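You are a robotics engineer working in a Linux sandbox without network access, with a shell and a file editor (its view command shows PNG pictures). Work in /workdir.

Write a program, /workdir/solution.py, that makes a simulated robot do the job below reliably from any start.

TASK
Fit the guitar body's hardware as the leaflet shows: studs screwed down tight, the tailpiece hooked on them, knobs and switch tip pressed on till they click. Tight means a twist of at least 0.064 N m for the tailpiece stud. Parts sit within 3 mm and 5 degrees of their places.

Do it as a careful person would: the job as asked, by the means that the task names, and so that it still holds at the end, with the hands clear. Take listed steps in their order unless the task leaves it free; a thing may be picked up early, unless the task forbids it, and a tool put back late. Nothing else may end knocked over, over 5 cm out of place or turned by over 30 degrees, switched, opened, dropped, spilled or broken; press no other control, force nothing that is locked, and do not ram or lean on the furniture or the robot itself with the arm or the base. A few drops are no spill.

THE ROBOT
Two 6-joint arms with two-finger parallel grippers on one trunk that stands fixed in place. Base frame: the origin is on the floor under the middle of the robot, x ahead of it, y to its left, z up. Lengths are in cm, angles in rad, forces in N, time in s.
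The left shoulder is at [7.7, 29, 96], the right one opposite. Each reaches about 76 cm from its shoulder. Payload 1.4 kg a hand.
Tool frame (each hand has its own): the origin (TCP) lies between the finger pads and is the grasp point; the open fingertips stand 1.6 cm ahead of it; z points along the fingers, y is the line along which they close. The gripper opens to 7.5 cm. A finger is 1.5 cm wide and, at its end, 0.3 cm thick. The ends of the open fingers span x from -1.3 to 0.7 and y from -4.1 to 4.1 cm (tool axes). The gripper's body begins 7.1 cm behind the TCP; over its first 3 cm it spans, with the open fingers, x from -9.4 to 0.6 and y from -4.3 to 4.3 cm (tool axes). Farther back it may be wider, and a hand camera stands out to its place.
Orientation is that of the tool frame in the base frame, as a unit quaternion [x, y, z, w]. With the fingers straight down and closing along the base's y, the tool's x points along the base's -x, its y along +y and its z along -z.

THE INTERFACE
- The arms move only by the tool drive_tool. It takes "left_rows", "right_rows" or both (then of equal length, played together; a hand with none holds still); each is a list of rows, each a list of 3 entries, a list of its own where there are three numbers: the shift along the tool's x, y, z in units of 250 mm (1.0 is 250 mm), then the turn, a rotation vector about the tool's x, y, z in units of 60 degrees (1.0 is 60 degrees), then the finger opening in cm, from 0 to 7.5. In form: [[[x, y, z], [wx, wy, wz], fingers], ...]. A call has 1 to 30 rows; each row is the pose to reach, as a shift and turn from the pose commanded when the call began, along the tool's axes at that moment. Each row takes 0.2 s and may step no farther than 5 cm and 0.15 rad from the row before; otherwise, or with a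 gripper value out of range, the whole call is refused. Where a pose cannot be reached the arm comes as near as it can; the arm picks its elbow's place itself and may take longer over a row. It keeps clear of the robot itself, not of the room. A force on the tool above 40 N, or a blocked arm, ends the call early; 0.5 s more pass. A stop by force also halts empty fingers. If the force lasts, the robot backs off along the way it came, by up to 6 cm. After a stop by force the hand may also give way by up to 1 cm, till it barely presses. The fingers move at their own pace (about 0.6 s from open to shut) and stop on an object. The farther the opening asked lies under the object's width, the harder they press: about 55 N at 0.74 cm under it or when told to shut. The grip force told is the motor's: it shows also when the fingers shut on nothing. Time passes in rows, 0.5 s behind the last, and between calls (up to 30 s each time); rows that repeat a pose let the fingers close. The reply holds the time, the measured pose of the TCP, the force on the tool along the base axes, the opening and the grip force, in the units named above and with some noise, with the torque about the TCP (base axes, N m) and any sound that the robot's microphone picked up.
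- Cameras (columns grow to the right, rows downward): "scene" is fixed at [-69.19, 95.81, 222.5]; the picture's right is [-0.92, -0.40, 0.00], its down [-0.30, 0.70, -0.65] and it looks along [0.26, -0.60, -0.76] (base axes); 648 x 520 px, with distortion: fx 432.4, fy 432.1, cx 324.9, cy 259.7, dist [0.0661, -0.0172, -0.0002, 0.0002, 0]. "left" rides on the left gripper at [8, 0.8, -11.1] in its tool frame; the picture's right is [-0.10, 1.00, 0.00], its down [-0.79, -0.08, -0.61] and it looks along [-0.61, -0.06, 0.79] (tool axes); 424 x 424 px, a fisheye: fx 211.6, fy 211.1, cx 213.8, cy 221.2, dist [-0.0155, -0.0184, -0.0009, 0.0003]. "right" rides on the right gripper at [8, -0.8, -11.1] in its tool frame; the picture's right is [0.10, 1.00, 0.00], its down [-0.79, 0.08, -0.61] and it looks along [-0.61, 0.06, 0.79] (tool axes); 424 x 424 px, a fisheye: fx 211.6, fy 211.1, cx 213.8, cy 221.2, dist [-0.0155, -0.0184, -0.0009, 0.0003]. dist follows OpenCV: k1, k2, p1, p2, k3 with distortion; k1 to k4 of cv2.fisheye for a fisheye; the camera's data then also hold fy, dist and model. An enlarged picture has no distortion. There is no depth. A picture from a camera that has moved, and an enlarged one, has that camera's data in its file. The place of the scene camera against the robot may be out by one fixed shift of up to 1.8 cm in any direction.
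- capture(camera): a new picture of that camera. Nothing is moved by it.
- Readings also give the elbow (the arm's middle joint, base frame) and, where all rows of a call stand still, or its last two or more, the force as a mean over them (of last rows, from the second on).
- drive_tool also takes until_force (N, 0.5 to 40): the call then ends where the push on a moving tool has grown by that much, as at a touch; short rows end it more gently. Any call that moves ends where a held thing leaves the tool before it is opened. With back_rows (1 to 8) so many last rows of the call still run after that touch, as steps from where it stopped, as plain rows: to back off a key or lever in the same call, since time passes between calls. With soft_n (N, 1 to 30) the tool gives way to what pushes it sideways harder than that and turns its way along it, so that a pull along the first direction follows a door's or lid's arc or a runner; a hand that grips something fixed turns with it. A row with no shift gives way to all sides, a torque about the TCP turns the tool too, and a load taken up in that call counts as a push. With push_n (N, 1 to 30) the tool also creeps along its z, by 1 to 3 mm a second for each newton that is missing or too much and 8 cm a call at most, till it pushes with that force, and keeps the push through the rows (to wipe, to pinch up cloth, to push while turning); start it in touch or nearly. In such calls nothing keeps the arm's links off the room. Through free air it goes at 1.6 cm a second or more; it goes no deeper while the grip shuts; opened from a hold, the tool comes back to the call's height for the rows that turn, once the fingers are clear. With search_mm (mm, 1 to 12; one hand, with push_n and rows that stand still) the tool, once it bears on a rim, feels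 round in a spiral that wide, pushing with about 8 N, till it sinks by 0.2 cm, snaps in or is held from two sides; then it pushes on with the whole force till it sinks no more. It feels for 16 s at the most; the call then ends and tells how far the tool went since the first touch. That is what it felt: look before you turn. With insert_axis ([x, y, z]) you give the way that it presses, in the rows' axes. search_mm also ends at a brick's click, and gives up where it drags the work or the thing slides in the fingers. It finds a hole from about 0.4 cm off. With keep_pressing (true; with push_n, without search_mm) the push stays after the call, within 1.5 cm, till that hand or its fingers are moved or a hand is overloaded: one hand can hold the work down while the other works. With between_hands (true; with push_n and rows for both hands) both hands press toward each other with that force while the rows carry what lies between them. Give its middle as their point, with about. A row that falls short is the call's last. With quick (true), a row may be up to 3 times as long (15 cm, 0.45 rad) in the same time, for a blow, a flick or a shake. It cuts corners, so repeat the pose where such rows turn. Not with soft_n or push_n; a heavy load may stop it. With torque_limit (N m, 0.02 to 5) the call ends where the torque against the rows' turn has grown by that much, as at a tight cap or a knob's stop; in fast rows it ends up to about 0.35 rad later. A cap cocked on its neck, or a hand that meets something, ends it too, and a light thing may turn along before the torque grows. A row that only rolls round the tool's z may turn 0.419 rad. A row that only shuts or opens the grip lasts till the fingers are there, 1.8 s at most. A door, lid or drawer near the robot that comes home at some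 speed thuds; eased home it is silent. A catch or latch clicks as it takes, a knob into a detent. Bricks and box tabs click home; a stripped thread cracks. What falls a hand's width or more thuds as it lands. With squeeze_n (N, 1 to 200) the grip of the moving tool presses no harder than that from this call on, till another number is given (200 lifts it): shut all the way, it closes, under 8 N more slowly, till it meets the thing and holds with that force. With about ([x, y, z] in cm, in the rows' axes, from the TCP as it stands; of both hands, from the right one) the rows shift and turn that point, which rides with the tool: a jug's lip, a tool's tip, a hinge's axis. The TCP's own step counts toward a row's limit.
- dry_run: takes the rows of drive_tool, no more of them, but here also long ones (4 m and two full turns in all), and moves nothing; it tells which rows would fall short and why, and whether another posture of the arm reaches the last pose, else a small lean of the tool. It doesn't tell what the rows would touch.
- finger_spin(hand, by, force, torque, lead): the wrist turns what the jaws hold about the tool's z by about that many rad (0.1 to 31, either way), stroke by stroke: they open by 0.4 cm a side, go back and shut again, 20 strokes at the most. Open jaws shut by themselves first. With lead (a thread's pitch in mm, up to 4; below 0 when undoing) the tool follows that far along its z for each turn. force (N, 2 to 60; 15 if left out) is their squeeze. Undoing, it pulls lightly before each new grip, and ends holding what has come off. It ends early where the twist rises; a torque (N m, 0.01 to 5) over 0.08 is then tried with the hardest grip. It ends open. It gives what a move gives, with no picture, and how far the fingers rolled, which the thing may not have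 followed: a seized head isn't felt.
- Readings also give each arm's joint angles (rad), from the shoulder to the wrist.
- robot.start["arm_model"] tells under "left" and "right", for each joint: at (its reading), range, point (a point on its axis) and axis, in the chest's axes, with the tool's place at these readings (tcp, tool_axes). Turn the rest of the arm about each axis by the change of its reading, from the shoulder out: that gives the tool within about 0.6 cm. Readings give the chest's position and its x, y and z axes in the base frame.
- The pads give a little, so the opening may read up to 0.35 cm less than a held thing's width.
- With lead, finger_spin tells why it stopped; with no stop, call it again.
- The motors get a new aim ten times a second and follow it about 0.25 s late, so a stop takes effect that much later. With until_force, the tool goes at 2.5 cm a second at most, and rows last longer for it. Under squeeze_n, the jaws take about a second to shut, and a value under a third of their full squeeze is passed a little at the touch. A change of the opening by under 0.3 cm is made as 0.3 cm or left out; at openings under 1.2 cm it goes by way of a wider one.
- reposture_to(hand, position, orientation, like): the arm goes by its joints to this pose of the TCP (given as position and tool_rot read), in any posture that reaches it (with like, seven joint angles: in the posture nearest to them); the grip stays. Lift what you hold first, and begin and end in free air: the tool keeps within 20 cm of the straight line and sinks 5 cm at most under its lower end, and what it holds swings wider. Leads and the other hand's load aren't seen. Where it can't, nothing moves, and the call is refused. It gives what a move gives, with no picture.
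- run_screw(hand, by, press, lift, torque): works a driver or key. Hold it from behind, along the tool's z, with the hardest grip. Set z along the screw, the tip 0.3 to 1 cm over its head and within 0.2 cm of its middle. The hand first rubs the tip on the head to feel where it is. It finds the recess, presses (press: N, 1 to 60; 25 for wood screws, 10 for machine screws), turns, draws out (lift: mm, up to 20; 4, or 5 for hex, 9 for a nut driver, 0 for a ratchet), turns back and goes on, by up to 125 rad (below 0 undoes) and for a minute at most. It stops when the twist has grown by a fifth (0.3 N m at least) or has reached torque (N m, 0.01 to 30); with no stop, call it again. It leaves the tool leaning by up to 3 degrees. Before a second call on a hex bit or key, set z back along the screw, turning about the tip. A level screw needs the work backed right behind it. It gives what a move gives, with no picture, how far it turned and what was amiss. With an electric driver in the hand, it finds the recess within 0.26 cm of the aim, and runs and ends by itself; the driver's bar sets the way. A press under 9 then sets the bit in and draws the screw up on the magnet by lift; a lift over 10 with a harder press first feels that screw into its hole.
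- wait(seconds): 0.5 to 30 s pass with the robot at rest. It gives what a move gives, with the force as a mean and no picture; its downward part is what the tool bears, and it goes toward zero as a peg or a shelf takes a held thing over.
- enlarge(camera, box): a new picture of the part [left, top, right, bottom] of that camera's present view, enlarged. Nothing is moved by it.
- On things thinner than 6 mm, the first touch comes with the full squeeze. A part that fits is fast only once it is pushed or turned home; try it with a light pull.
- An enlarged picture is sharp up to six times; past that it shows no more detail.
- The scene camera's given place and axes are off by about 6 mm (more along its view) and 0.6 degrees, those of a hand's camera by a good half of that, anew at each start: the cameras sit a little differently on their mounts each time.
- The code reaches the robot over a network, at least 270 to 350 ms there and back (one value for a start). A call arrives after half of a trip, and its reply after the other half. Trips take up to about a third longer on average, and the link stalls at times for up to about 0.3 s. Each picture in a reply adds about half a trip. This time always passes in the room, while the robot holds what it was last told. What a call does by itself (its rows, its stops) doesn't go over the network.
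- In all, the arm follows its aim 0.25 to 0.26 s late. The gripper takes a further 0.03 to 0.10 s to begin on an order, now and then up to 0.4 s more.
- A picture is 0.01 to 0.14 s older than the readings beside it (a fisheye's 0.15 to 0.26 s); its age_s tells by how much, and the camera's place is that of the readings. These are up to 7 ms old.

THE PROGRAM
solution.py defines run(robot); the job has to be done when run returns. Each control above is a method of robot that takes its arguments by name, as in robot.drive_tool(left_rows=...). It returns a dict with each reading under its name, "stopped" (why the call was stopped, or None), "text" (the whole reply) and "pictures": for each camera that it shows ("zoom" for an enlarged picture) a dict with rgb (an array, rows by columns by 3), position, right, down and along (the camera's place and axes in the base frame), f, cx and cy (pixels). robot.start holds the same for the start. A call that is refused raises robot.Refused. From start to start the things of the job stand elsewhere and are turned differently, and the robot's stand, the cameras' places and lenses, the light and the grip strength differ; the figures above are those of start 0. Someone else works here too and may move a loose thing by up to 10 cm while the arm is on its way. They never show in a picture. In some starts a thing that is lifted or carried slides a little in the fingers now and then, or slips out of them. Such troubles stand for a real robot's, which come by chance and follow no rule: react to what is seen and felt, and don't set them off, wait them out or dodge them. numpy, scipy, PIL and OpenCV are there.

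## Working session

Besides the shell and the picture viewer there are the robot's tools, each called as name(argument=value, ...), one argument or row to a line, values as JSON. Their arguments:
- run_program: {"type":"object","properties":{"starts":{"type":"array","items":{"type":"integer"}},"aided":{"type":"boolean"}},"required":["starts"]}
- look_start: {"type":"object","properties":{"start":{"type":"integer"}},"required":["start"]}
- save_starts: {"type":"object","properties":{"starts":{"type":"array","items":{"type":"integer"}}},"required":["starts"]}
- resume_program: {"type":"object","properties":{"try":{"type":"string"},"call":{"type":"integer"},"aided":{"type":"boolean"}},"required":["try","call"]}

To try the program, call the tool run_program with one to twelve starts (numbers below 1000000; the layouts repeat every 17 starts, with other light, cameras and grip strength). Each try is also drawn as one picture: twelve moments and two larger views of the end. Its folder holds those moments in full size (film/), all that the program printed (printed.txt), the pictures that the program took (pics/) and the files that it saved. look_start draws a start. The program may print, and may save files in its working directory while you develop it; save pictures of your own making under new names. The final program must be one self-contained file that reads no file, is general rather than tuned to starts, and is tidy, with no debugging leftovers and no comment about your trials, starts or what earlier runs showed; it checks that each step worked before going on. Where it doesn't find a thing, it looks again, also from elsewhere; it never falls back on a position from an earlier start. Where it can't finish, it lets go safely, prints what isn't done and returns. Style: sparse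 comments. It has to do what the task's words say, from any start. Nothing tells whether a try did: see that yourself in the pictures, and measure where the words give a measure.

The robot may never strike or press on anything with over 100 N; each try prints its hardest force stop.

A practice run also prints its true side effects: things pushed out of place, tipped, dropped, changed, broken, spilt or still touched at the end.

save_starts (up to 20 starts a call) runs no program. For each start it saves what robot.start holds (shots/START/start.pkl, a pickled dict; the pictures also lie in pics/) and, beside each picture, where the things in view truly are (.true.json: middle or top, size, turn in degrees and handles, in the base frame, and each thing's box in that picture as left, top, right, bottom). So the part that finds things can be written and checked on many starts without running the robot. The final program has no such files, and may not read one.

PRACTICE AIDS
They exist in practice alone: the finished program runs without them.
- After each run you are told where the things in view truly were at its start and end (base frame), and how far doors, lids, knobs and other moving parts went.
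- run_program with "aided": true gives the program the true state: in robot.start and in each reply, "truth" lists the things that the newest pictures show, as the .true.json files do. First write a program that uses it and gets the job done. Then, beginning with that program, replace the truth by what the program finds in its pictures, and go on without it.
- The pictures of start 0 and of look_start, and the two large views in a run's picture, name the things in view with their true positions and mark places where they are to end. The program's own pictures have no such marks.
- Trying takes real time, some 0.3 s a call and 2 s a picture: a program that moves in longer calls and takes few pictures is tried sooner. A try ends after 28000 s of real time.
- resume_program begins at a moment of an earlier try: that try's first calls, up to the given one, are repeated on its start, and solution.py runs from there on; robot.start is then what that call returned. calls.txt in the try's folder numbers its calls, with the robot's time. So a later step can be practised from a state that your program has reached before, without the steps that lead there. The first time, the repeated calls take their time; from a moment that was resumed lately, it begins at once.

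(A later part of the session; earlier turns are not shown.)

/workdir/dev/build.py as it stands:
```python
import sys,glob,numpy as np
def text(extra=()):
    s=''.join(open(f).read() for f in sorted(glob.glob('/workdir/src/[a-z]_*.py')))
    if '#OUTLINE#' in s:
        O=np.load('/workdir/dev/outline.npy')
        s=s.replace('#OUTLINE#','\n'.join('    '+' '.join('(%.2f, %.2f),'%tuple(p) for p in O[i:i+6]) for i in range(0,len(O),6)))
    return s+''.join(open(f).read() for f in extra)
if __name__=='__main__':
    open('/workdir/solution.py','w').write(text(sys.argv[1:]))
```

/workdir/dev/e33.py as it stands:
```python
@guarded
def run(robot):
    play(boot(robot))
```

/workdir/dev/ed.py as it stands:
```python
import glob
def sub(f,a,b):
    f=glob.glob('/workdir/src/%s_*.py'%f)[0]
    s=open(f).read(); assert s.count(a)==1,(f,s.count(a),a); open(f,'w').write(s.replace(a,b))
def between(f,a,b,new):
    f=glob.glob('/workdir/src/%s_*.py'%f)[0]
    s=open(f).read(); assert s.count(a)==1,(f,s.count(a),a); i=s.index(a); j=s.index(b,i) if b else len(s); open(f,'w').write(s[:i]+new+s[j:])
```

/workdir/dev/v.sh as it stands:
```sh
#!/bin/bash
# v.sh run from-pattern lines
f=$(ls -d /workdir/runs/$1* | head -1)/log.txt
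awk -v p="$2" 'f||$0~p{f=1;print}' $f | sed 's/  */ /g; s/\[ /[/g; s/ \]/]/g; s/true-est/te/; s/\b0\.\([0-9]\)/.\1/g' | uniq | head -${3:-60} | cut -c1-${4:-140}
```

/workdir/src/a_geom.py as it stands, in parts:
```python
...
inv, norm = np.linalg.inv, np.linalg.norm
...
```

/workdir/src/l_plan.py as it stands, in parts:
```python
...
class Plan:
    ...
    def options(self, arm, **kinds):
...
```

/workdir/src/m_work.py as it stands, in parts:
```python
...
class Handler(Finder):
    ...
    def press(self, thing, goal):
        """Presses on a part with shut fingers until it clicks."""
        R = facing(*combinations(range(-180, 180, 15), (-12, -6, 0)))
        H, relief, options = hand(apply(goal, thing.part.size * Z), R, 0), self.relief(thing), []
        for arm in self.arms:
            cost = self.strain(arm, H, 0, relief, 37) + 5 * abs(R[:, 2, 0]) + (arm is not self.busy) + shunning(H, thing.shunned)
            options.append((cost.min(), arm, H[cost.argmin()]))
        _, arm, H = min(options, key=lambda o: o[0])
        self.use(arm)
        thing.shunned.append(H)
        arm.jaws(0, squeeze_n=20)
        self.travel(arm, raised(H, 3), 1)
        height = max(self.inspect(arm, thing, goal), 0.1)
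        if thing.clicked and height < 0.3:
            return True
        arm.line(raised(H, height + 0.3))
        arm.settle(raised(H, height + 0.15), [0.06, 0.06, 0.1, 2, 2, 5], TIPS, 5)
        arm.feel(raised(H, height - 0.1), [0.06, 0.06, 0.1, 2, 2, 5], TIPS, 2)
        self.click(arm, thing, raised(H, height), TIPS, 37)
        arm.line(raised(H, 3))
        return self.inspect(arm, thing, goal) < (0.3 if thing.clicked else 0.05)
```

```bash
cd /workdir/dev; ./v.sh 066 "seat 0" 400 110 | grep "pick \|lay\|press\|/\|==" | head -82
```

```text
== seat 0 pickup real 167
 pick r .4 y15 t-6 r0 o5.4 s
== seat 1 pickup real 233
 pick l 1.4 y-90 t-24 r0 o5.3 s
== seat 2 stud real 301
 pick l 4.2 y-7 t-35 r0 o3.1 s
 lay [7.08 10.5 .71] ax h140 t90.2 y-39 t-35 r0
 pick l 1.5 y-39 t-50 r0 o3.1 s
20/.09 21/.08 21/.07 17/.08 17/.07 14/.04 19/.07 21/.07 21/.07 16/.04 16/.04 #294 stopped in row 14 (left hand
0/.07 #298 stopped in row 11 (left hand): the held thing left the tool; the commanded pose is now the measured
0/-.05 inspect .69 [.04 -.03 .02 -1.37 -1.37 -.03] te [-.03 -.07 -.01] y33 t0 #302 t586
== seat 3 stud real 518
 pick l 4.7 y51 t-15 r0 o3.1 s
 lay [-.14 10.52 .77] ax h100 t89.8 y-80 t-13 r0
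 pick l 1.4 y-79 t-51 r0 o3.1 s
25/.05 22/.06 17/.08 15/.09 20/.09 17/.06 22/.07 15/.07 24/.04 17/.08 18/.05 #425 stopped in row 15 (left hand
0/.04 36/.24 inspect .73 [.07 -.06 -.01 -.8 -.68 -0.] te [-.04 -.03 .02] y85 t0 #433 t861
== seat 4 tailpiece real 761
 pick l .6 y1 t-9 r0 o3.5 s
== seat 5 bridge real 829
 pick l .4 y1 t-11 r0 o3.2 s
== seat 6 knob real 887
 pick r 9.4 y8 t32 r0 o4.3 s
 lay [-6.9 -3.51 1.31] ax h78 t92.5 y78 t-53 r0
 pick l 3.0 y-102 t-48 r0 o4.3 s
 lay [-.04 13.91 .84] ax h-67 t0.1 y80 t44 r0
 pick l .0 y-40 t-3 r0 o4.4 s
 press 7 [.06 .05 -.12] [1. -2. 9.] 
 press 13 [.01 .04 -.18] [2. -2. 14.] 
 press 19 [.06 .07 -.36] [-0. 0. 16.] snap
== seat 7 knob real 1057
 pick r 2.4 y60 t-42 r0 o4.3 s
 press 7 [-.2 -.08 -.26] [-5. -6. 6.] 
 press 13 [-.25 -.06 -.39] [2. 3. 12.] 
 press 19 [-.27 -.19 -.51] [-4. -3. 15.] 
 press 25 [-.22 -.26 -.7] [1. 1. 20.] snap
== seat 8 knob real 1161
 pick r 2.9 y74 t-39 r0 o4.3 s
 press 7 [-.07 0. -.54] [-2. -3. 5.] 
 press 13 [-.29 -.14 -.75] [-1. -2. 10.] 
 press 19 [-.23 .2 -.35] [-0. -1. 2.] 
 press 25 [-.21 .16 -.37] [0. 2. 3.] 
 press 31 [-.24 .16 -.5] [0. -1. 0.] snap
== seat 9 switch tip real 1261
 pick r 9.5 y-76 t-6 r0 o2.7 
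 lay [-6.97 -3.41 .45] ax h-99 t84.9 y78 t-4 r0
 pick r 4.0 y80 t-44 r0 o2.7 s
 lay [6.98 -10.38 .98] ax h-124 t0.3 y-59 t40 r0
 pick r .0 y149 t-3 r0 o2.7 s
 press 7 [.17 -.05 -.2] [0. 1. 8.] 
 press 13 [.11 -.04 -.8] [-1. -2. 11.] snap
== review
```

run_program(
  starts=[70],
  aided=true,
)

```text
start 70: the program ran to its end; ended at 1528 s after 814 calls; force stops 0; side effects: none; picture: runs/067_start70/film.png
truly, at the start (base frame, cm): soapbar pickup middle [44.7, -28.7, 75.1], turned -94.0 degrees; soapbar pickup middle [48.0, -35.2, 75.1], turned -94.0 degrees; tailpiece middle [46.5, 24.1, 77.0], turned -90.0 degrees; bridge middle [46.5, 29.5, 76.9], turned -90.0 degrees; tailpiece stud middle [22.8, 22.2, 74.6], turned 99.0 degrees; control knob middle [21.6, -37.1, 74.8], turned -108.0 degrees; control knob middle [21.5, -28.2, 74.8], turned 9.0 degrees; control knob middle [37.3, -45.7, 74.8], turned 35.0 degrees; knob board middle [31.5, -31.5, 74.8], turned -90.0 degrees; guitar body middle [39.5, -2.0, 77.3], turned -90.0 degrees; parts board middle [40.0, 27.0, 75.1], turned -90.0 degrees
truly, at the end (base frame, cm): soapbar pickup middle [39.5, -11.1, 78.3], turned -90.0 degrees; soapbar pickup middle [39.5, -2.4, 78.3], turned -90.0 degrees; tailpiece middle [39.5, 6.9, 79.1], turned -90.0 degrees; bridge middle [39.6, 2.2, 79.7], turned -90.0 degrees; tailpiece stud middle [43.6, 6.8, 78.6], turned -38.0 degrees; tailpiece stud middle [35.4, 6.8, 78.6], turned 12.0 degrees; control knob middle [28.3, 5.4, 79.5], turned -92.0 degrees; control knob middle [30.3, 0.2, 79.5], turned 10.0 degrees; control knob middle [29.9, 10.8, 79.5], turned 64.0 degrees; switch tip middle [30.5, -14.5, 80.1], turned -52.0 degrees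; purple power lead middle [28.7, 52.5, 74.3]; purple power plug middle [38.5, 48.5, 74.6], turned -90.0 degrees; purple power plug middle [38.5, 56.5, 74.6], turned -90.0 degrees; bass ukulele neck middle [29.0, -69.5, 75.4], turned -90.0 degrees; orange patch plug middle [38.6, 63.5, 74.7], turned -90.0 degrees; knob board middle [31.5, -31.5, 74.8], turned -90.0 degrees
undone [] real 1493
```

```bash
cd /workdir/dev; ./v.sh 067 "seat 0" 400 90 | grep "pick \|press.*snap\|Try" | head -82; cat > /tmp/p.py <<'E'
from ed import *
sub('m','''            options.append((cost.min(), arm, H[cost.argmin()]))''','''            options.append((cost.min() + max(norm(goal[:3, 3] - arm.cal.shoulder) - 45, 0) / 4, arm, H[cost.argmin()]))''')
E
PYTHONPATH=. python3 /tmp/p.py 2>&1 | tail -3; cd ..; python3 dev/build.py dev/hz.py dev/e32.py dev/e33.py; python3 -c "import solution"
```

```text
 pick r .2 y-4 t-3 r0 o5.4 s
 pick r .7 y-4 t-6 r0 o5.4 s
 pick l 6.8 y-80 t12 r0 o3.1 s
 pick l 1.6 y38 t-51 r0 o3.1 s
 pick l 7.2 y-25 t-39 r0 o4.0 
 pick l 1.5 y40 t-50 r0 o3.1 s
 pick l .6 y0 t-17 r0 o3.5 s
 pick l .4 y0 t-9 r0 o3.2 s
 pick r .9 y-30 t14 r0 o4.4 s
 press 19 [.1 -.06 -.37] [-1. -2. 18.] snap
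 pick r 2.0 y-44 t12 r0 o4.3 s
 press 19 [.17 -.08 -.38] [2. -0. 18.] snap
 pick r 1.0 y30 t-24 r0 o4.3 s
 press 19 [-.12 -.17 -.39] [2. 0. 16.] snap
 pick r 7.8 y76 t-36 r0 o3.1 
 pick r .0 y123 t-3 r0 o2.7 s
 press 13 [.1 -.13 -.77] [1. 1. 12.] snap
```

run_program(
  starts=[71],
  aided=true,
)

```text
start 71: the program ran to its end; ended at 1673 s after 828 calls; force stops 0; side effects: none; picture: runs/068_start71/film.png
truly, at the start (base frame, cm): soapbar pickup middle [38.5, -21.5, 75.1], turned -47.0 degrees; soapbar pickup middle [40.2, -29.3, 75.1], turned 94.0 degrees; tailpiece middle [38.4, 28.6, 77.0], turned -87.0 degrees; bridge middle [38.1, 33.9, 76.9], turned -87.0 degrees; tailpiece stud middle [49.9, 28.5, 74.6], turned -12.0 degrees; control knob middle [49.6, -36.4, 74.8], turned -123.0 degrees; control knob middle [50.2, -29.5, 74.8], turned 76.0 degrees; control knob middle [51.7, -19.1, 74.8], turned 104.0 degrees; switch tip middle [36.6, -34.2, 74.4], turned -30.0 degrees; guitar body middle [34.5, 3.0, 77.3], turned -90.0 degrees; knob board middle [26.5, -26.5, 74.8], turned -90.0 degrees; parts board middle [31.7, 31.0, 75.1], turned -87.0 degrees; leaflet middle [68.5, -7.3, 87.3], turned -82.0 degrees
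truly, at the end (base frame, cm): soapbar pickup middle [34.5, -6.1, 78.3], turned -90.0 degrees; soapbar pickup middle [34.5, 2.6, 78.3], turned 90.0 degrees; tailpiece middle [34.4, 11.9, 79.1], turned -90.0 degrees; bridge middle [34.5, 7.2, 79.7], turned -90.0 degrees; tailpiece stud middle [30.4, 11.8, 78.6], turned 48.0 degrees; tailpiece stud middle [38.6, 11.8, 78.6], turned 23.0 degrees; control knob middle [25.3, 5.2, 79.5], turned -67.0 degrees; control knob middle [23.3, 10.4, 79.5], turned 139.0 degrees; control knob middle [24.9, 15.8, 79.5], turned 147.0 degrees; switch tip middle [25.5, -9.5, 80.1], turned -37.0 degrees; bass ukulele neck middle [24.0, -64.5, 75.4], turned -90.0 degrees; parts board middle [31.7, 31.0, 75.1], turned -87.0 degrees; orange patch plug middle [33.6, 68.5, 74.7], turned -90.0 degrees; knob board middle [26.5, -26.5, 74.8], turned -90.0 degrees; pedalboard middle [46.9, 80.0, 78.1], turned -90.0 degrees
Trying again: the switch tip is not under the hand
Trying again: the switch tip is gone
undone [] real 1739
```

```bash
cd /workdir/dev; ./v.sh 068 "seat 0" 600 100 | grep "pick \|press.*snap\|Try\|==" | head -40;  ./v.sh 068 "seat 9" 60 120 | grep -v "feed\|sight"
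```

```text
== seat 0 pickup real 259
 pick r .5 y42 t-3 r0 o5.4 s
== seat 1 pickup real 351
 pick r .3 y3 t-8 r0 o5.4 s
== seat 2 stud real 447
 pick l 5.1 y81 t-9 r0 o2.0 s
 pick l 1.5 y-117 t-51 r0 o3.1 s
== seat 3 stud real 729
 pick l 4.5 y-11 t-12 r0 o3.1 s
 pick l 1.5 y-59 t-50 r0 o3.1 s
== seat 4 tailpiece real 1052
 pick l .7 y3 t-18 r0 o3.5 s
== seat 5 bridge real 1129
 pick l .6 y3 t-18 r0 o3.2 s
== seat 6 knob real 1236
 pick r .7 y30 t-18 r0 o4.3 s
 press 19 [-.13 -.05 -.29] [2. 2. 16.] snap
== seat 7 knob real 1327
 pick r 1.0 y30 t-18 r0 o4.3 s
 press 25 [-.18 -.11 -.4] [0. 0. 18.] snap
== seat 8 knob real 1421
 pick r .5 y30 t-18 r0 o4.3 s
 press 25 [-.22 -.15 -.49] [1. 1. 18.] snap
== seat 9 switch tip real 1520
 pick r 6.4 y43 t-29 r0 o2.7 s
Trying again: the switch tip is not under the hand
Trying again: the switch tip is gone
 pick r 6.1 y53 t33 r0 o2.7 s
 pick r .0 y-14 t-3 r0 o2.7 s
 press 13 [-0. -.06 -.64] [-0. 0. 11.] snap
== review
== seat 9 switch tip real 1520
 locate switch tip .69 [2.12 -37.2 -3.94] ax h43 t84.7 te [-.02 -.05 -.06] y-30 t85 #728
 pick r 6.4 y43 t-29 r0 o2.7 s
 hover .03 shown 1.00 [-0. 0. 0. 0. 0. 0.]
Trying again: the switch tip is not under the hand
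 locate switch tip .00 [0. 0. .89] ax h0 t0.0 te [1.1 -30.45 -4.89] y-53 t85 #735
 locate switch tip .00 [0. 0. .89] ax h0 t0.0 te [1.1 -30.45 -4.89] y-53 t85 #738
Trying again: the switch tip is gone
 lead switch tip .63 [1.1 -30.4 -4.]
 locate switch tip .72 [1.06 -30.36 -3.95] ax h53 t84.6 te [.04 -.09 -.05] y-53 t85 #745
 pick r 6.1 y53 t33 r0 o2.7 s
 hover .55 shown 1.00 [-.01 -.03 0. -.56 .42 .15]
 down [.02 .04 -.02 .32 -.18 .11]
 regard .61 w0.83 [.02 -.06 -0. 1.53 1.01 -2.] te [-.05 -.02 .08] y-48 t85 #756
 regard .61 w0.83 [-.01 0. .01 .23 -.95 -.41] te [.12 -.28 -.02] y-62 t0 #759
 lay [-7.01 -3.59 .9] ax h61 t0.3 y99 t-51 r3
 locate switch tip .59 [-6.97 -3.76 .92] ax h164 t0.5 te [-.03 -.09 -.02] y-62 t0 #767
 pick r .0 y-14 t-3 r0 o2.7 s
 hover .83 shown 1.00 [-0. .01 .01 .1 .32 0.]
 down [-.06 -.01 0. .19 -.23 .05]
 regard .71 w0.83 [-.05 -.02 -.01 .28 .01 -.01] te [.05 -.05 -.04] y-63 t0 #777
 regard .58 w0.83 [0. -0. 0. .06 -.01 -0.] te [.07 .02 -.1] y-33 t0 #780
 regard .61 w0.83 [-0. 0. 0. .02 -.04 -0.] te [.01 .04 -.08] y-33 t0 #783
 regard .56 w0.83 [-0. 0. -0. -.11 -.01 .01] te [.04 -.02 .01] y-37 t1 #802
 press 7 [-0. -.07 -.14] [2. 1. 8.] 
 #804 heard: snap
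 press 13 [-0. -.06 -.64] [-0. 0. 11.] snap
 inspect .69 [-.03 0. .08 -.21 -.57 -0.] te [.06 -.02 -.03] y-37 t0 #809 t1635
checkpoint s10 call 809 t 1635.2
== review
 inspect .90 [.02 0. .01 -.53 -.66 .27] te [-.01 .06 -.03] y-90 t0 #812 t1641
 inspect .91 [-.01 -.01 .06 -.59 -.5 .2] te [.02 -.06 -.07] y90 t0 #813 t1641
 inspect .75 [-.05 -.03 .06 -1.07 -.22 0.] te [.07 0. -0.] y-37 t0 #814 t1641
 inspect .82 [.01 .01 .05 -.03 -.51 .01] te [-.01 -.09 -.04] y23 t0 #817 t1647
 inspect .78 [-.02 -.07 .23 -1.6 -.2 -0.] te [.03 -.04 -.22] y48 t0 #818 t1647
 inspect .69 [-.06 .06 -.17 1.49 -2.54 .24] te [-.01 -.11 .06] y-90 t0 #819 t1647
 inspect .79 [-.03 -.11 -.05 -5.33 -1.79 .33] te [.05 -.01 .08] y-90 t0 #820 t1647
 inspect .67 [.02 .04 .19 1.63 -1.52 .03] te [.04 -.07 -.19] y-67 t0 #821 t1647
 inspect .66 [.03 -.03 .22 -.1 -2.28 0.] te [.03 -.04 -.22] y139 t0 #822 t1647
 inspect .63 [-.08 -.03 .12 -.31 .12 .03] te [.1 -.05 -.12] y147 t0 #823 t1647
 inspect .67 [-.05 .07 .06 1.85 -.17 .15] te [.06 -.12 -.03] y-90 t0 #827 t1665
undone [] real 1739
```

run_program(
  starts=[72],
  aided=true,
)

```text
start 72: the program ran to its end; ended at 1750 s after 900 calls; force stops 0; side effects: none; picture: runs/069_start72/film.png
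truly, at the start (base frame, cm): soapbar pickup middle [49.0, -12.2, 75.1], turned -64.0 degrees; soapbar pickup middle [43.8, -23.6, 75.1], turned -70.0 degrees; tailpiece middle [43.6, 40.7, 77.0], turned -89.0 degrees; bridge middle [43.6, 46.1, 76.9], turned -89.0 degrees; tailpiece stud middle [60.8, 37.3, 74.6], turned -43.0 degrees; control knob middle [53.3, -26.1, 74.8], turned 36.0 degrees; control knob middle [40.8, -12.9, 74.8], turned 20.0 degrees; control knob middle [28.0, -20.7, 75.8], turned 164.0 degrees; switch tip middle [29.9, -8.9, 74.4], turned -101.0 degrees; bass ukulele neck middle [29.0, -54.5, 75.4], turned -90.0 degrees; parts board middle [37.1, 43.5, 75.1], turned -89.0 degrees; purple power lead middle [28.7, 67.5, 74.3]; knob board middle [29.1, -18.6, 74.8], turned -104.0 degrees; purple power plug middle [38.5, 63.5, 74.6], turned -90.0 degrees; purple power plug middle [38.5, 71.5, 74.6], turned -90.0 degrees; orange patch plug middle [38.6, 78.5, 74.7], turned -90.0 degrees
truly, at the end (base frame, cm): soapbar pickup middle [39.5, 3.9, 78.3], turned -90.0 degrees; soapbar pickup middle [39.5, 12.6, 78.3], turned -90.0 degrees; tailpiece middle [39.5, 21.9, 79.1], turned -90.0 degrees; bridge middle [39.5, 17.2, 79.7], turned -90.0 degrees; tailpiece stud middle [35.4, 21.8, 78.6], turned -133.0 degrees; tailpiece stud middle [43.6, 21.8, 78.6], turned 66.0 degrees; control knob middle [29.9, 25.8, 79.5], turned 36.0 degrees; control knob middle [28.3, 20.4, 79.5], turned -31.0 degrees; control knob middle [30.3, 15.2, 79.5], turned 119.0 degrees; switch tip middle [30.5, 0.5, 80.1], turned -131.0 degrees; bass ukulele neck middle [29.0, -54.5, 75.4], turned -90.0 degrees; parts board middle [37.1, 43.5, 75.1], turned -89.0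 degrees; purple power lead middle [28.7, 67.5, 74.3]; purple power plug middle [38.5, 63.5, 74.6], turned -90.0 degrees; purple power plug middle [38.5, 71.5, 74.6], turned -90.0 degrees; orange patch plug middle [38.6, 78.5, 74.7], turned -90.0 degrees
Trying again: the stud is not under the hand
Trying again: the stud is gone
Trying again: the knob is not under the hand
   #773 stopped in row 5 (right hand): the arm was blocked; the commanded pose is now the measured one
undone [] real 1928
```

```bash
cd /workdir/dev; ./v.sh 069 "seat 0" 600 110 | grep "pick \|press.*snap\|Try\|==\|hover \.[0-3]" | head -50; cd ..; grep -n "note(" src/*.py | wc -l; cat src/a_geom.py src/b_shape.py src/c_body.py src/g_sight.py; sed -n 45,120p src/i_relief.py
```

```text
== seat 0 pickup real 319
 pick r .6 y25 t-18 r0 o5.4 s
== seat 1 pickup real 428
 pick r 1.0 y19 t-36 r0 o5.4 s
== seat 2 stud real 615
 pick l 7.0 y-55 t-36 r0 o2.0 s
 pick l 1.9 y-99 t-48 r0 o3.1 s
== seat 3 stud real 959
 pick l 4.2 y-45 t-36 r0 o3.1 s
 hover .03 shown 1.00 [-.05 -.21 .09 .03 .03 .36]
Trying again: the stud is not under the hand
Trying again: the stud is gone
 pick l 2.5 y-39 t-48 r0 o3.1 s
== seat 4 tailpiece real 1266
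 pick l .7 y0 t-15 r0 o3.5 s
== seat 5 bridge real 1356
 pick l .6 y0 t-18 r0 o3.2 s
== seat 6 knob real 1450
 pick r .5 y104 t-21 r0 o4.3 s
 press 25 [-.48 -.11 -.58] [0. 1. 18.] snap
== seat 7 knob real 1565
 pick r 1.0 y120 t-26 r0 o4.3 s
 press 25 [-.44 -.4 -.82] [1. 1. 19.] snap
== seat 8 knob real 1661
 pick r 2.1 y45 t-39 r0 o4.3 s
 hover .06 shown 1.00 [-.08 .3 .14 .48 .49 .04]
Trying again: the knob is not under the hand
 pick r 2.8 y75 t-39 r0 o4.3 s
 press 25 [-.18 .11 -.26] [0. 1. -0.] snap
== seat 9 switch tip real 1757
 pick l 7.2 y6 t2 r0 o1.6 s
 pick l 2.9 y-40 t-42 r0 o2.7 s
 pick l .0 y-50 t-3 r0 o2.7 s
 press 19 [-.18 -.05 -.95] [0. -1. 17.] snap
== review
18
"""Fits the hardware of a guitar body with two soft arms and their hand cameras.

Everything is planned in the body's frame (cm): z is up and zero on the body's top face,
y runs from the neck to the tail.
"""
import copy
import re
from contextlib import suppress

import cv2
import numpy as np
from scipy.interpolate import CubicSpline
from scipy.spatial.transform import Rotation

inv, norm = np.linalg.inv, np.linalg.norm
X, Y, Z = np.eye(3)
DOWN = np.diag([-1.0, 1.0, -1.0])


class Trouble(Exception):
    """A step went wrong and may be tried again."""


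class Hopeless(Exception):
    """A step can't be done."""


# ---------------------------------------------------------------- geometry

def rot(v):
    return cv2.Rodrigues(np.asarray(v, float))[0]


def turn(axis, degrees):
    a, K = np.radians(degrees)[..., None, None], np.cross(np.eye(3), axis)
    return np.eye(3) + np.sin(a) * K + (1 - np.cos(a)) * K @ K


def log(R):
    return Rotation.from_matrix(R).as_rotvec()


def unit(v):
    v = np.asarray(v, float)
    return v / np.maximum(norm(v, axis=-1, keepdims=True), 1e-12)


def pose(p=(0, 0, 0), R=np.eye(3)):
    T = np.zeros(np.broadcast_shapes(np.shape(p)[:-1], R.shape[:-2]) + (4, 4))
    T[..., :3, :3], T[..., :3, 3], T[..., 3, 3] = R, p, 1
    return T


def raised(T, height):
    return pose(np.multiply.outer(height, Z)) @ T


def apply(T, P):
    return np.asarray(P, float) @ T[:3, :3].T + T[:3, 3]


def placed(T, points):
    """The same points under each of many poses."""
    return points @ np.swapaxes(T[..., :3, :3], -1, -2) + T[..., None, :3, 3]


def moved(T, x, pivot=None):
    """T shifted by x[:3] and turned by x[3:] about the pivot, both in outer axes."""
    c = T[:3, 3] if pivot is None else pivot
    R = rot(x[3:])
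    return pose(c + R @ (T[:3, 3] - c) + x[:3], R @ T[:3, :3])


def gap(A, B):
    """The shift and turn that take pose A to pose B."""
    return np.r_[B[:3, 3] - A[:3, 3], log(B[:3, :3] @ A[:3, :3].T)]


def swing(a, b):
    """The smallest rotation that takes direction a to direction b."""
    c = np.cross(a, b)
    if norm(c) < 1e-9:
        return np.eye(3) if np.dot(a, b) > 0 else rot(np.pi * unit(np.cross(a, [1, 2, 3])))
    return rot(unit(c) * np.arctan2(norm(c), np.dot(a, b)))


def angle(a, b):
    return np.degrees(np.arccos(np.clip((unit(a) * unit(b)).sum(-1), -1, 1)))


def heading(v):
    return np.degrees(np.arctan2(v[1], v[0]))


def level(degrees):
    return turn(Z, degrees) @ X


def grid(low, high, step, z):
    x, y = np.meshgrid(np.arange(low[0], high[0], step), np.arange(low[1], high[1], step), indexing='ij')
    return np.stack([x, y, np.full_like(x, z, float)], -1)


def combinations(*values):
    return [v.ravel() for v in np.meshgrid(*values, indexing='ij')]


# ---------------------------------------------------------------- shapes
# edges(eye) gives the visible edge samples of a shape as an array of (point, tangent, outward).

def ring(r, z, n):
    a = (np.arange(n) + 0.5) * 2 * np.pi / n
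    out = np.c_[np.cos(a), np.sin(a), 0 * a]
    return np.stack([r * out + z * Z, np.cross(Z, out), out], 1)


def stroke(a, b, out, step):
    a, b = np.asarray(a, float), np.asarray(b, float)
    n = max(1, round(norm(b - a) / step))
    points = a + (b - a) * ((np.arange(n) + 0.5) / n)[:, None]
    return np.stack([points, np.tile(unit(b - a), (n, 1)), np.tile(out, (n, 1))], 1)


def loop(corners, z, step):
    """Samples along a polygon that runs anticlockwise."""
    c = np.c_[corners, np.full(len(corners), z)]
    return np.vstack([stroke(a, b, unit(np.cross(b - a, Z)), step) for a, b in zip(c, np.roll(c, -1, 0))])


def rounded(length, width, r, n=4):
    a = np.concatenate([(k + np.linspace(0, 1, n + 1 if r else 1)) * np.pi / 2 for k in range(4)])
    centres = np.repeat([[1, 1], [-1, 1], [-1, -1], [1, -1]], len(a) // 4, 0) * [length / 2 - r, width / 2 - r]
    points = centres + r * np.c_[np.cos(a), np.sin(a)]
    return points[norm(points - np.roll(points, 1, 0), axis=1) > 1e-6]


class Solid:
    def unhidden(self, samples, eye):
        steps = np.geomspace(0.03, self.span, 24)[:, None]
        points = samples[:, None, 0] + unit(eye - samples[:, 0])[:, None] * steps
        return samples[~self.inside(points).any(1)]

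    def edges(self, eye):
        return self.unhidden(self.all_edges(eye), eye)


class Lathe(Solid):
    """A solid of revolution about z; the profile is a list of (radius, z) with rising z."""

    def __init__(self, profile, rims, step=0.12):
        self.r, self.z = np.array(profile, float).T
        self.step = step
        self.rims = np.vstack([ring(r, z, max(8, round(2 * np.pi * r / step))) for r, z in rims])
        self.rims[:, 2] += np.sign(self.rims[:, :1, 2] - self.z.mean()) * Z
        self.span = np.hypot(2 * self.r.max(), np.ptp(self.z))
        self.points = np.vstack([ring(r, z, 16)[:, 0] for r, z in profile])

    def inside(self, P):
        return (norm(P[..., :2], axis=-1) < np.interp(P[..., 2], self.z, self.r, 0, 0) - 0.005)

    def all_edges(self, eye):
        found = [self.rims]
        for r0, z0, r1, z1 in zip(self.r, self.z, self.r[1:], self.z[1:]):
            if z1 - z0 > 0.08:
                cos = (r0 + (r1 - r0) / (z1 - z0) * (eye[2] - z0)) / (norm(eye[:2]) + 1e-9)
                for side in (-1, 1) if abs(cos) < 0.95 else ():
                    out = level(heading(eye) + side * np.degrees(np.arccos(cos)))
                    found.append(stroke(r0 * out + z0 * Z, r1 * out + z1 * Z, out, self.step))
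        return np.vstack(found)


class Prism(Solid):
    """A convex polygon drawn up from z0 to z1."""

    def __init__(self, corners, z0, z1, step=0.3, foot=True):
        corners = np.asarray(corners, float)
        self.z0, self.z1 = z0, z1
        self.rims = np.vstack([loop(corners, z, step) + [[0, 0, 0], [0, 0, 0], [0, 0, up]]
                               for z, up in ((z1, 1), (z0, -1))[:1 + foot]])
        self.corners, self.step = corners, step
        self.normals = unit((np.roll(corners, -1, 0) - corners) @ [[0, -1], [1, 0]])
        self.limits = (self.normals * corners).sum(1)
        self.points = np.vstack([np.c_[corners, np.full(len(corners), z)] for z in (z0, z1)])
        self.span = norm(np.ptp(self.points, axis=0))

    def inside(self, P):
        within = (P[..., :2] @ self.normals.T < self.limits - 0.005).all(-1)
        return within & (P[..., 2] > self.z0 + 0.005) & (P[..., 2] < self.z1 - 0.005)

    def all_edges(self, eye):
        front = self.normals @ eye[:2] > self.limits
        sides = [stroke(np.r_[self.corners[i], self.z0], np.r_[self.corners[i], self.z1],
                        np.r_[self.normals[i] + self.normals[i - 1], 0], self.step)
                 for i in np.flatnonzero(front != np.roll(front, 1))]
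        return np.vstack([self.rims] + sides)


class Group(Solid):
    def __init__(self, *solids, marks=np.zeros((0, 3, 3))):
        self.solids, self.marks = solids, marks
        self.points = np.vstack([s.points for s in solids])
        self.span = norm(np.ptp(self.points, axis=0))

    def inside(self, P):
        return np.any([s.inside(P) for s in self.solids], 0)

    def all_edges(self, eye):
        return np.vstack([s.all_edges(eye) for s in self.solids] + [self.marks])


class Placed(Solid):
    def __init__(self, solid, T):
        self.solid, self.T, self.back = solid, T, inv(T)
        self.points, self.span = apply(T, solid.points), solid.span

    def inside(self, P):
        return self.solid.inside(apply(self.back, P))

    def all_edges(self, eye):
        return carried(self.T, self.solid.all_edges(apply(self.back, eye)))


def block(low, high, step=0.15):
    centre, size = np.add(low, high) / 2, np.abs(np.subtract(high, low))
    return Prism(rounded(size[0], size[1], 0) + centre[:2], low[2], high[2], step)


def carried(T, samples):
    return samples @ T[:3, :3].T + [T[:3, 3], [0, 0, 0], [0, 0, 0]]


def shifted(samples, at):
    return samples + [np.r_[at, 0][:3], [0, 0, 0], [0, 0, 0]]


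# ---------------------------------------------------------------- the guitar body

TABLE, MAT, RAILS = -4.4, -4.2, -2.1
CAVITIES = np.array([[0, -9.22], [0, -0.40]])
POSTS = np.array([[-3.715, 4.216], [3.715, 4.216]])
BUSHINGS = np.array([[4.113, 8.828], [-4.113, 8.828]])
POTS = np.array([[-9.233, 2.205], [-11.236, 7.42], [-9.625, 12.83]])
SWITCH = np.array([-9.018, -12.536])
OUTLINE = np.array([
#OUTLINE#
])

POST = Lathe([(0.79, 0.45), (0.79, 0.7), (0.2, 0.7), (0.2, 1.49), (0.1, 1.64)], [(0.79, 0.7), (0.1, 1.64)], 0.25)
BUSHING = Lathe([(0.625, 0), (0.625, 0.12)], [(0.625, 0.12), (0.42, 0.12)], 0.2)
POT = Group(Prism(ring(0.72, 0, 6)[:, 0, :2] @ turn(Z, 30)[:2, :2], 0, 0.31, 0.25, foot=False),
            Lathe([(0.295, 0.31), (0.295, 1.26), (0.207, 1.43)], [(0.207, 1.43)], 0.2))
LEVER = Lathe([(0.8, 0), (0.8, 0.18), (0.5, 0.18), (0.5, 0.76), (0.18, 0.76), (0.18, 1.76), (0.1, 1.91)],
              [(0.8, 0.18), (0.5, 0.76)], 0.2)


class Body:
    def __init__(self):
        curve = CubicSpline(np.arange(len(OUTLINE)), np.c_[OUTLINE, np.zeros(len(OUTLINE))])
        t = np.arange(0, len(OUTLINE) - 1, 0.25)
        self.rim, self.along = curve(t), unit(curve(t, 1))
        self.out = np.cross(self.along, Z)
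        self.fittings = [(at, shape) for places, shape in
                         ((POSTS, POST), (BUSHINGS, BUSHING), (POTS, POT), ([SWITCH], LEVER)) for at in places]
        self.cavities = [shifted(loop(rounded(8.71, 3.6, 0.72, 2), 0, 0.5), at) * [[1], [1], [-1]] for at in CAVITIES]
        self.mat = loop(rounded(32, 40, 0), MAT, 1.2)
        self.plan = np.zeros((400, 480), np.uint8)
        cv2.fillPoly(self.plan, [np.round(self.rim[:, 1::-1] * 10 + [240, 200]).astype(np.int32)], 1)
        x, y = np.mgrid[-20:20:0.1, -24:24:0.1]
        hollow = (abs(x) < 4.4) & (y < 1.5) & (abs(y - CAVITIES[:, 1].mean()) > 2.6)
        self.inland = cv2.distanceTransform(self.plan * ~hollow, cv2.DIST_L2, 5) / 10

    def flat(self, P):
        """How far points are from the edge of the top face and from its hollows."""
        i = np.clip(np.round(P[..., :2] * 10 + [200, 240]).astype(int), 0, [399, 479])
        return self.inland[i[..., 0], i[..., 1]]

    def covers(self, P):
        i = np.clip(np.round(P[..., :2] * 10 + [200, 240]).astype(int), 0, [399, 479])
        return self.plan[i[..., 0], i[..., 1]] > 0

    def outline(self, eye, radius=0.45):
        """The skyline of the rounded top edge, where the wall faces away from the eye."""
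        view = self.rim - radius * (self.out + Z) - eye
        away = (view * self.out).sum(1)
        normal = unit(self.out * -view[:, 2:] + Z * away[:, None])
        samples = np.stack([view + eye + radius * normal, self.along, normal], 1)
        return samples[(away > 0.5) & ~self.covers(self.rim + unit(view * [1, 1, 0]) * 1.5)]

    def edges(self, eye):
        toward = eye - self.mat[:, 0]
        rise = np.linspace(0.3, -MAT + 0.6, 6)[:, None, None] / toward[:, 2:]
        mat = self.mat[~self.covers(self.mat[:, 0] + toward * rise).any(0)]
        fittings = [shifted(shape.edges(eye - np.r_[at, 0]), at) for at, shape in self.fittings]
        return np.vstack([self.outline(eye), mat] + self.cavities + fittings)


# ---------------------------------------------------------------- finding the body

class Skyline:
    def __init__(self, body):
        self.edges = body.outline


def body_in(shot, body):
    """Where the body's plan best covers the teal of a picture, and how much of it does."""
    P = grid(shot.eye[:2] - 60, shot.eye[:2] + 60, 0.6, 0)
    u = shot.project(P)
    dull = sample(shot.rgb, u).min(-1) < 215
    votes = (np.where(sample(shot.teal(), u) > 28, 1, -0.6 * dull) * shot.shows(P)).astype(np.float32)
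    local, best = grid([-24, -24], [24.1, 24.1], 0.6, 0), (0, None)
    for yaw in range(-180, 180, 5):
        inside = body.covers(local @ turn(Z, yaw)).astype(np.float32)
        plan = 2 * inside - cv2.dilate(inside, np.ones((9, 9)))
        score = cv2.matchTemplate(votes, plan, cv2.TM_CCORR) / inside.sum()
        i, j = np.unravel_index(score.argmax(), score.shape)
        if score[i, j] > best[0]:
            best = score[i, j], pose(P[i + 40, j + 40], turn(Z, yaw))
    return best


        return cls(height.astype(np.float32))

    def plus(self, solids):
        other = Relief(self.height.copy(), self.free)
        for points in solids:
            for z in np.unique(np.ceil(points[:, 2] * 10 - 0.2) / 10):
                hull = cv2.convexHull(self.cell(points[points[:, 2] > z - 0.081])[:, ::-1].astype(np.int32))
                x, y, w, h = cv2.boundingRect(hull)
                part = other.height[y:y + h, x:x + w]
                mask = cv2.fillConvexPoly(np.zeros((h, w), np.uint8), hull - [x, y], 1) > 0
                part[mask] = np.maximum(part[mask], z)
        return other

    def cluttered(self, free):
        """With the unknown at the bench's ends, and the leaflet as near as it can be, given a free spot."""
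        clutter = np.ones(self.height.shape, np.uint8)
        clutter[:, self.cell(np.array([0, -40]))[1]:self.cell(np.array([0, 42]))[1]] = 0
        cv2.circle(clutter, self.cell(free)[::-1].tolist(), round(6 / self.STEP), 0, -1)
        return Relief(np.where(clutter, np.maximum(self.height, TABLE + 3), self.height), free)

    def cell(self, P):
        return np.clip(np.round((P[..., :2] - self.LOW) / self.STEP).astype(int), 0, np.array(self.height.shape) - 1)

    def at(self, P, within=0):
        """The greatest height within some cm of each point."""
        if within not in self.maps:
            n = 2 * round(within / self.STEP) + 1
            self.maps[within] = cv2.dilate(self.height, cv2.getStructuringElement(cv2.MORPH_ELLIPSE, (n, n)))
        i = self.cell(P)
        return self.maps[within][i[..., 0], i[..., 1]]

    def clearance(self, P, within):
        x, y = self.free[:2]
        foot = np.where(P[..., 1] * np.sign(y) > abs(y) - 5, max(18, x + 3.5), 18)
        leaflet = np.minimum(TABLE + 1.8 * (P[..., 0] + within - foot), 23)
        return P[..., 2] - np.maximum(self.at(P, within), leaflet)

    def hides(self, P, eye):
        points = P[..., None, :] + unit(eye - P)[..., None, :] * np.geomspace(0.1, 7, 14)[:, None]
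        return (self.at(points) > points[..., 2] + 0.08).any(-1)


class Among:
    """A shape at about the pose T, without the edges that its surroundings hide."""

    def __init__(self, shape, T, relief):
        self.shape, self.T, self.relief = shape, T, relief

    def edges(self, eye):
        samples = self.shape.edges(eye)
        return samples[~self.relief.hides(apply(self.T, samples[:, 0]), apply(self.T, eye))]


def pinch(value, least, enough):
    """A cost that is infinite under the least value, one at it and nothing from enough on."""
    return np.where(value < least, np.inf, np.clip((enough - value) / (enough - least), 0, 1) ** 2)


def facing(yaw, tilt, roll=0):
    """With a tilt below zero the fingers point along the heading yaw, above zero against it."""
    return turn(Z, yaw) @ turn(X, roll) @ turn(Y, tilt) @ DOWN


def spread(T, deviations):
    """A covariance in outer axes from deviations (cm, degrees) along the axes of a pose."""
    R = np.kron(np.eye(2), T[:3, :3])
    return R @ np.diag(np.r_[deviations[:3], np.radians(deviations[3:])] ** 2) @ R.T
```

```bash
cd /workdir/runs; for d in 039* 04* 05* 06*; do [ -f $d/log.txt ] && echo "$d: $(grep -c '== seat' $d/log.txt) | $(grep -B1 -h 'Trying' $d/log.txt | grep -o 'Trying again: .*\|held thing left' | sed 's/Trying again: //' | tr '\n' ';' | cut -c1-200)"; done; grep -h -B3 -A8 "held thing left" 0[3-6]*/log.txt | grep -v "sight\|stopped in row 1[0-9]\|/" | grep -B3 -A5 "held thing left" | cut -c1-150 | head -90
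```

```text
039_start1: 10 | the stud is not under the hand;the left arm was held up (None);the stud is not seen in its place;the stud is gone;the switch tip is not seen in its place;the fingers missed the switch tip;the switch t
040_start0: 3 | the stud is gone;held thing left;the left arm was held up (stopped in row 5 (left hand): the held thing left the tool; the commanded pose is now the measured one);
040_start1: 1 | the stud is not under the hand;there is no way to put the stud down;there is no way to put the stud down;there is no way to put the stud down;there is no way to put the stud down;there is no way to pu
040_start11: 2 | a spot is out of sight;a spot is out of sight;a spot is out of sight;a spot is out of sight;a spot is out of sight;a spot is out of sight;a spot is out of sight;a spot is out of sight;a spot is out of
041_start28: 4 | the stud is gone;
042_start28: 0 | 
043_start28: 2 | the stud is not under the hand;the stud is gone;
044_start45: 8 | the right arm fell short;the right arm fell short;the right arm fell short;the right arm fell short;the right arm fell short;the right arm fell short;the right arm fell short;the right arm fell short;
044_start52: 10 | held thing left;the right arm was held up (stopped in row 15 (right hand): the held thing left the tool; the commanded pose is now the measured one);the switch tip is not seen in its place;the switch 
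045_start59: 2 | 
045_start64: 0 | 
046_start64: 8 | the stud is not under the hand;held thing left;the left arm was held up (stopped in row 5 (left hand): the held thing left the tool; the commanded pose is now the measured one);the right arm fell shor
047_start65: 6 | no hold of the bridge will do;no hold of the bridge will do;no hold of the bridge will do;no hold of the bridge will do;no hold of the bridge will do;no hold of the bridge will do;no hold of the bridg
048_start67: 10 | held thing left;the right arm was held up (stopped in row 7 (right hand): the held thing left the tool; the commanded pose is now the measured one);the pickup is gone;
049_start63: 10 | the pickup slid in the fingers;no hold of the switch tip will do;no hold of the switch tip will do;no hold of the switch tip will do;no hold of the switch tip will do;no hold of the switch tip will do
049_start68: 10 | the bridge did not go in;the knob did not go in;
050_start63: 1 | no hold of the switch tip will do;no hold of the switch tip will do;no hold of the switch tip will do;no hold of the switch tip will do;no hold of the switch tip will do;no hold of the switch tip will
051_start63: 3 | the pickup is gone;held thing left;the right arm was held up (stopped in row 8 (right hand): the held thing left the tool; the commanded pose is now the measured one);no hold of the switch tip will do
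052_start63: 1 | the right arm was held up (None);the right arm was held up (None);the right arm was held up (None);the right arm was held up (None);the fingers missed the switch tip;the fingers missed the switch tip;
053_start63: 1 | the fingers missed the switch tip;a pose is out of reach;the switch tip is not under the hand;a pose is out of reach;the fingers missed the switch tip;the fingers missed the switch tip;
056_start63: 0 | 
057_start63: 0 | 
058_start63: 0 | 
059_start63: 1 | no hold of the switch tip will do;no hold of the switch tip will do;no hold of the switch tip will do;no hold of the switch tip will do;no hold of the switch tip will do;no hold of the switch tip will
060_start63: 1 | no hold of the switch tip will do;no hold of the switch tip will do;no hold of the switch tip will do;no hold of the switch tip will do;no hold of the switch tip will do;no hold of the switch tip will
061_start63: 1 | the switch tip slid in the fingers;the switch tip slid in the fingers;
062_start77: 10 | the stud is not under the hand;held thing left;the fingers missed the stud;
063_start73: 2 | no hold of the pickup will do;the pickup is gone;the fingers missed the pickup;the fingers missed the pickup;the fingers missed the pickup;the fingers missed the pickup;the fingers missed the pickup;t
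064_start73: 10 | the pickup is gone;the knob is not seen in its place;
065_start83: 10 | 
066_start81: 10 | 
067_start70: 10 | 
068_start71: 10 | the switch tip is not under the hand;the switch tip is gone;
069_start72: 10 | the stud is not under the hand;the stud is gone;the knob is not under the hand;
  pick r 0.0 y104 t-3 r0 o2.7 s
  hover 0.25 [ 0.15 -0.22 -0.06  0.18 -0.55  0.11]
  down [-0.02 -0.01 -0.03 -0.26  0.27 -0.  ]
   #1047 stopped in row 4 (right hand): the held thing left the tool; the commanded pose is now the measured one
Trying again: the right arm was held up (stopped in row 4 (right hand): the held thing left the tool; the commanded pose is now the measured one)
  lead switch tip 0.64 [-10.8 -16.9  -3.3]
  locate switch tip 0.65 [-10.82 -16.84  -3.32] ax h177 t0.2 true-est [ 0.02 -0.01  0.02] y-111 t0 #1065
Trying again: no hold of the switch tip will do
  locate switch tip 0.12 [ -9.11 -12.6    0.44] ax h114 t84.2  #1068
Trying again: the switch tip is gone
--
  pick l 1.6 y-114 t-51 r0 o3.1 s
  hover 0.77 [-0.   -0.02  0.04  0.35 -0.16  0.21]
  down [-0.03  0.06 -0.03  0.29 -0.04  0.59]
   #147 stopped in row 5 (left hand): the held thing left the tool; the commanded pose is now the measured one
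Trying again: the left arm was held up (stopped in row 5 (left hand): the held thing left the tool; the commanded pose is now the measured one)
  lead stud 0.85 [-5.1  7.3  0.6]
  locate stud 0.83 [-5.11  7.27  0.64] ax h18 t91.3 true-est [ 0.01 -0.12  0.06] y-71 t90 #163
  pick l 4.7 y18 t-9 r0 o3.1 s
  hover 0.72 [-0.    0.01  0.04  0.27 -0.82  0.19]
  down [-0.05  0.   -0.05 -0.26  0.1   0.61]
--
  pick l 0.4 y1 t-8 r0 o3.2 s
  hover 0.55 shown 1.00 [ 0.01  0.05  0.06 -0.94 -0.13  0.04]
  down [ 0.06  0.02 -0.03  0.17 -0.36  0.19]
   #545 stopped in row 5 (left hand): the held thing left the tool; the commanded pose is now the measured one
Trying again: the left arm was held up (stopped in row 5 (left hand): the held thing left the tool; the commanded pose is now the measured one)
  lead bridge 0.61 [ 6.2 30.2 -1.5]
  lead stud 0.30 [ 8.4 30.3 -1.8]
  lead stud 0.53 [ 9.1 29.9 -2.3]
  locate bridge 0.77 [ 6.23 30.13 -1.58] ax h179 t1.8 true-est [-0.13  0.02  0.08] y-90 t0 #569
  pick l 0.5 y0 t-15 r0 o3.2 s
--
  hover 0.76 shown 1.00 [-0.09 -0.31  0.08 -0.07  0.33 -0.04]
  down [ 0.29 -0.04  0.37  0.05 -0.23 -0.2 ]
  regard 0.78 w3.45 [-0.01 -0.01 -0.02 -0.22 -0.03 -0.08] true-est [-0.15  0.16  0.02] y39 t0 #171
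   #172 stopped in row 7 (right hand): the held thing left the tool; the commanded pose is now the measured one
Trying again: the right arm was held up (stopped in row 7 (right hand): the held thing left the tool; the commanded pose is now the measured one)
  lead pickup 0.74 [ 11.8 -28.8  -3.2]
  lead knob 0.75 [  1.4 -38.3  -3.6]
  locate pickup 0.00 [0.   0.   1.12] ax h0 t0.0 true-est [ 0.   -9.25 -1.22] y-90 t0 #186
  locate pickup 0.00 [0.   0.   1.12] ax h0 t0.0 true-est [ 0.   -9.25 -1.22] y-90 t0 #189
Trying again: the pickup is gone
--
  hover 0.55 shown 1.00 [ 0.19 -0.24  0.03 -0.3   0.52  0.1 ]
  down [ 0.05  0.    0.13 -0.17 -0.58 -0.51]
  regard 0.51 w3.43 [ 0.1  -0.02 -0.24 -0.09  0.15  0.28] true-est [-0.27  0.01  0.01] y90 t2 #123
   #124 stopped in row 8 (right hand): the held thing left the tool; the commanded pose is now the measured one
Trying again: the right arm was held up (stopped in row 8 (right hand): the held thing left the tool; the commanded pose is now the measured one)
  lead pickup 0.68 [ 15.  -36.1  -3.3]
  lead pickup 0.75 [ 14.1 -26.4  -3.5]
  locate pickup 0.72 [ 14.02 -26.35  -3.42] ax h1 t1.0 true-est [-0.22 -0.2   0.12] y92 t0 #144
  pick r 1.4 y1 t-36 r0 o5.4 s
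  hover 0.70 shown 1.00 [ 0.16 -0.06  0.02  0.02  0.3   0.53]
--
  pick l 9.1 y-38 t-45 r8 o4.0 
  hover 0.73 shown 1.00 [-0.02  0.01  0.04  0.35  0.14  0.12]
  down [ 0.18  0.05  0.08  0.06 -0.54  0.42]
   #346 stopped in row 1 (left hand): the held thing left the tool; the commanded pose is now the measured one
Trying again: the fingers missed the stud
  locate stud 0.88 [17.5  30.13 -3.77] ax h104 t90.1 true-est [-0.1  -0.28  0.07] y13 t90 #352
  pick l 8.6 y14 t-41 r0 o4.0 
  hover 0.57 shown 1.00 [ 0.   -0.07  0.03  0.72  0.17 -0.17]
  down [-0.06  0.   -0.02 -0.11  0.2  -0.35]
```

```bash
cd /workdir; grep -n -B1 -A1 "note(" src/*.py | cut -c1-150 | grep -v "^--" | grep -c . ; grep -n "Refused" src/*.py; python3 -m pyflakes --version; cat dev/ed.py; awk 'length>125' src/*.py | wc -l; awk 'length>120' src/*.py | wc -l
```

```text
54
src/f_arm.py:95:        with suppress(self.robot.Refused):
src/n_job.py:75:            except (Trouble, self.robot.Refused) as trouble:
src/n_job.py:118:                with suppress(Trouble, self.robot.Refused):
src/n_job.py:121:                with suppress(Trouble, self.robot.Refused):
src/n_job.py:127:                with suppress(Trouble, self.robot.Refused):
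import glob
def sub(f,a,b):
    f=glob.glob('/workdir/src/%s_*.py'%f)[0]
    s=open(f).read(); assert s.count(a)==1,(f,s.count(a),a); open(f,'w').write(s.replace(a,b))
def between(f,a,b,new):
    f=glob.glob('/workdir/src/%s_*.py'%f)[0]
    s=open(f).read(); assert s.count(a)==1,(f,s.count(a),a); i=s.index(a); j=s.index(b,i) if b else len(s); open(f,'w').write(s[:i]+new+s[j:])
10
31
python3.13: No module named pyflakes
```

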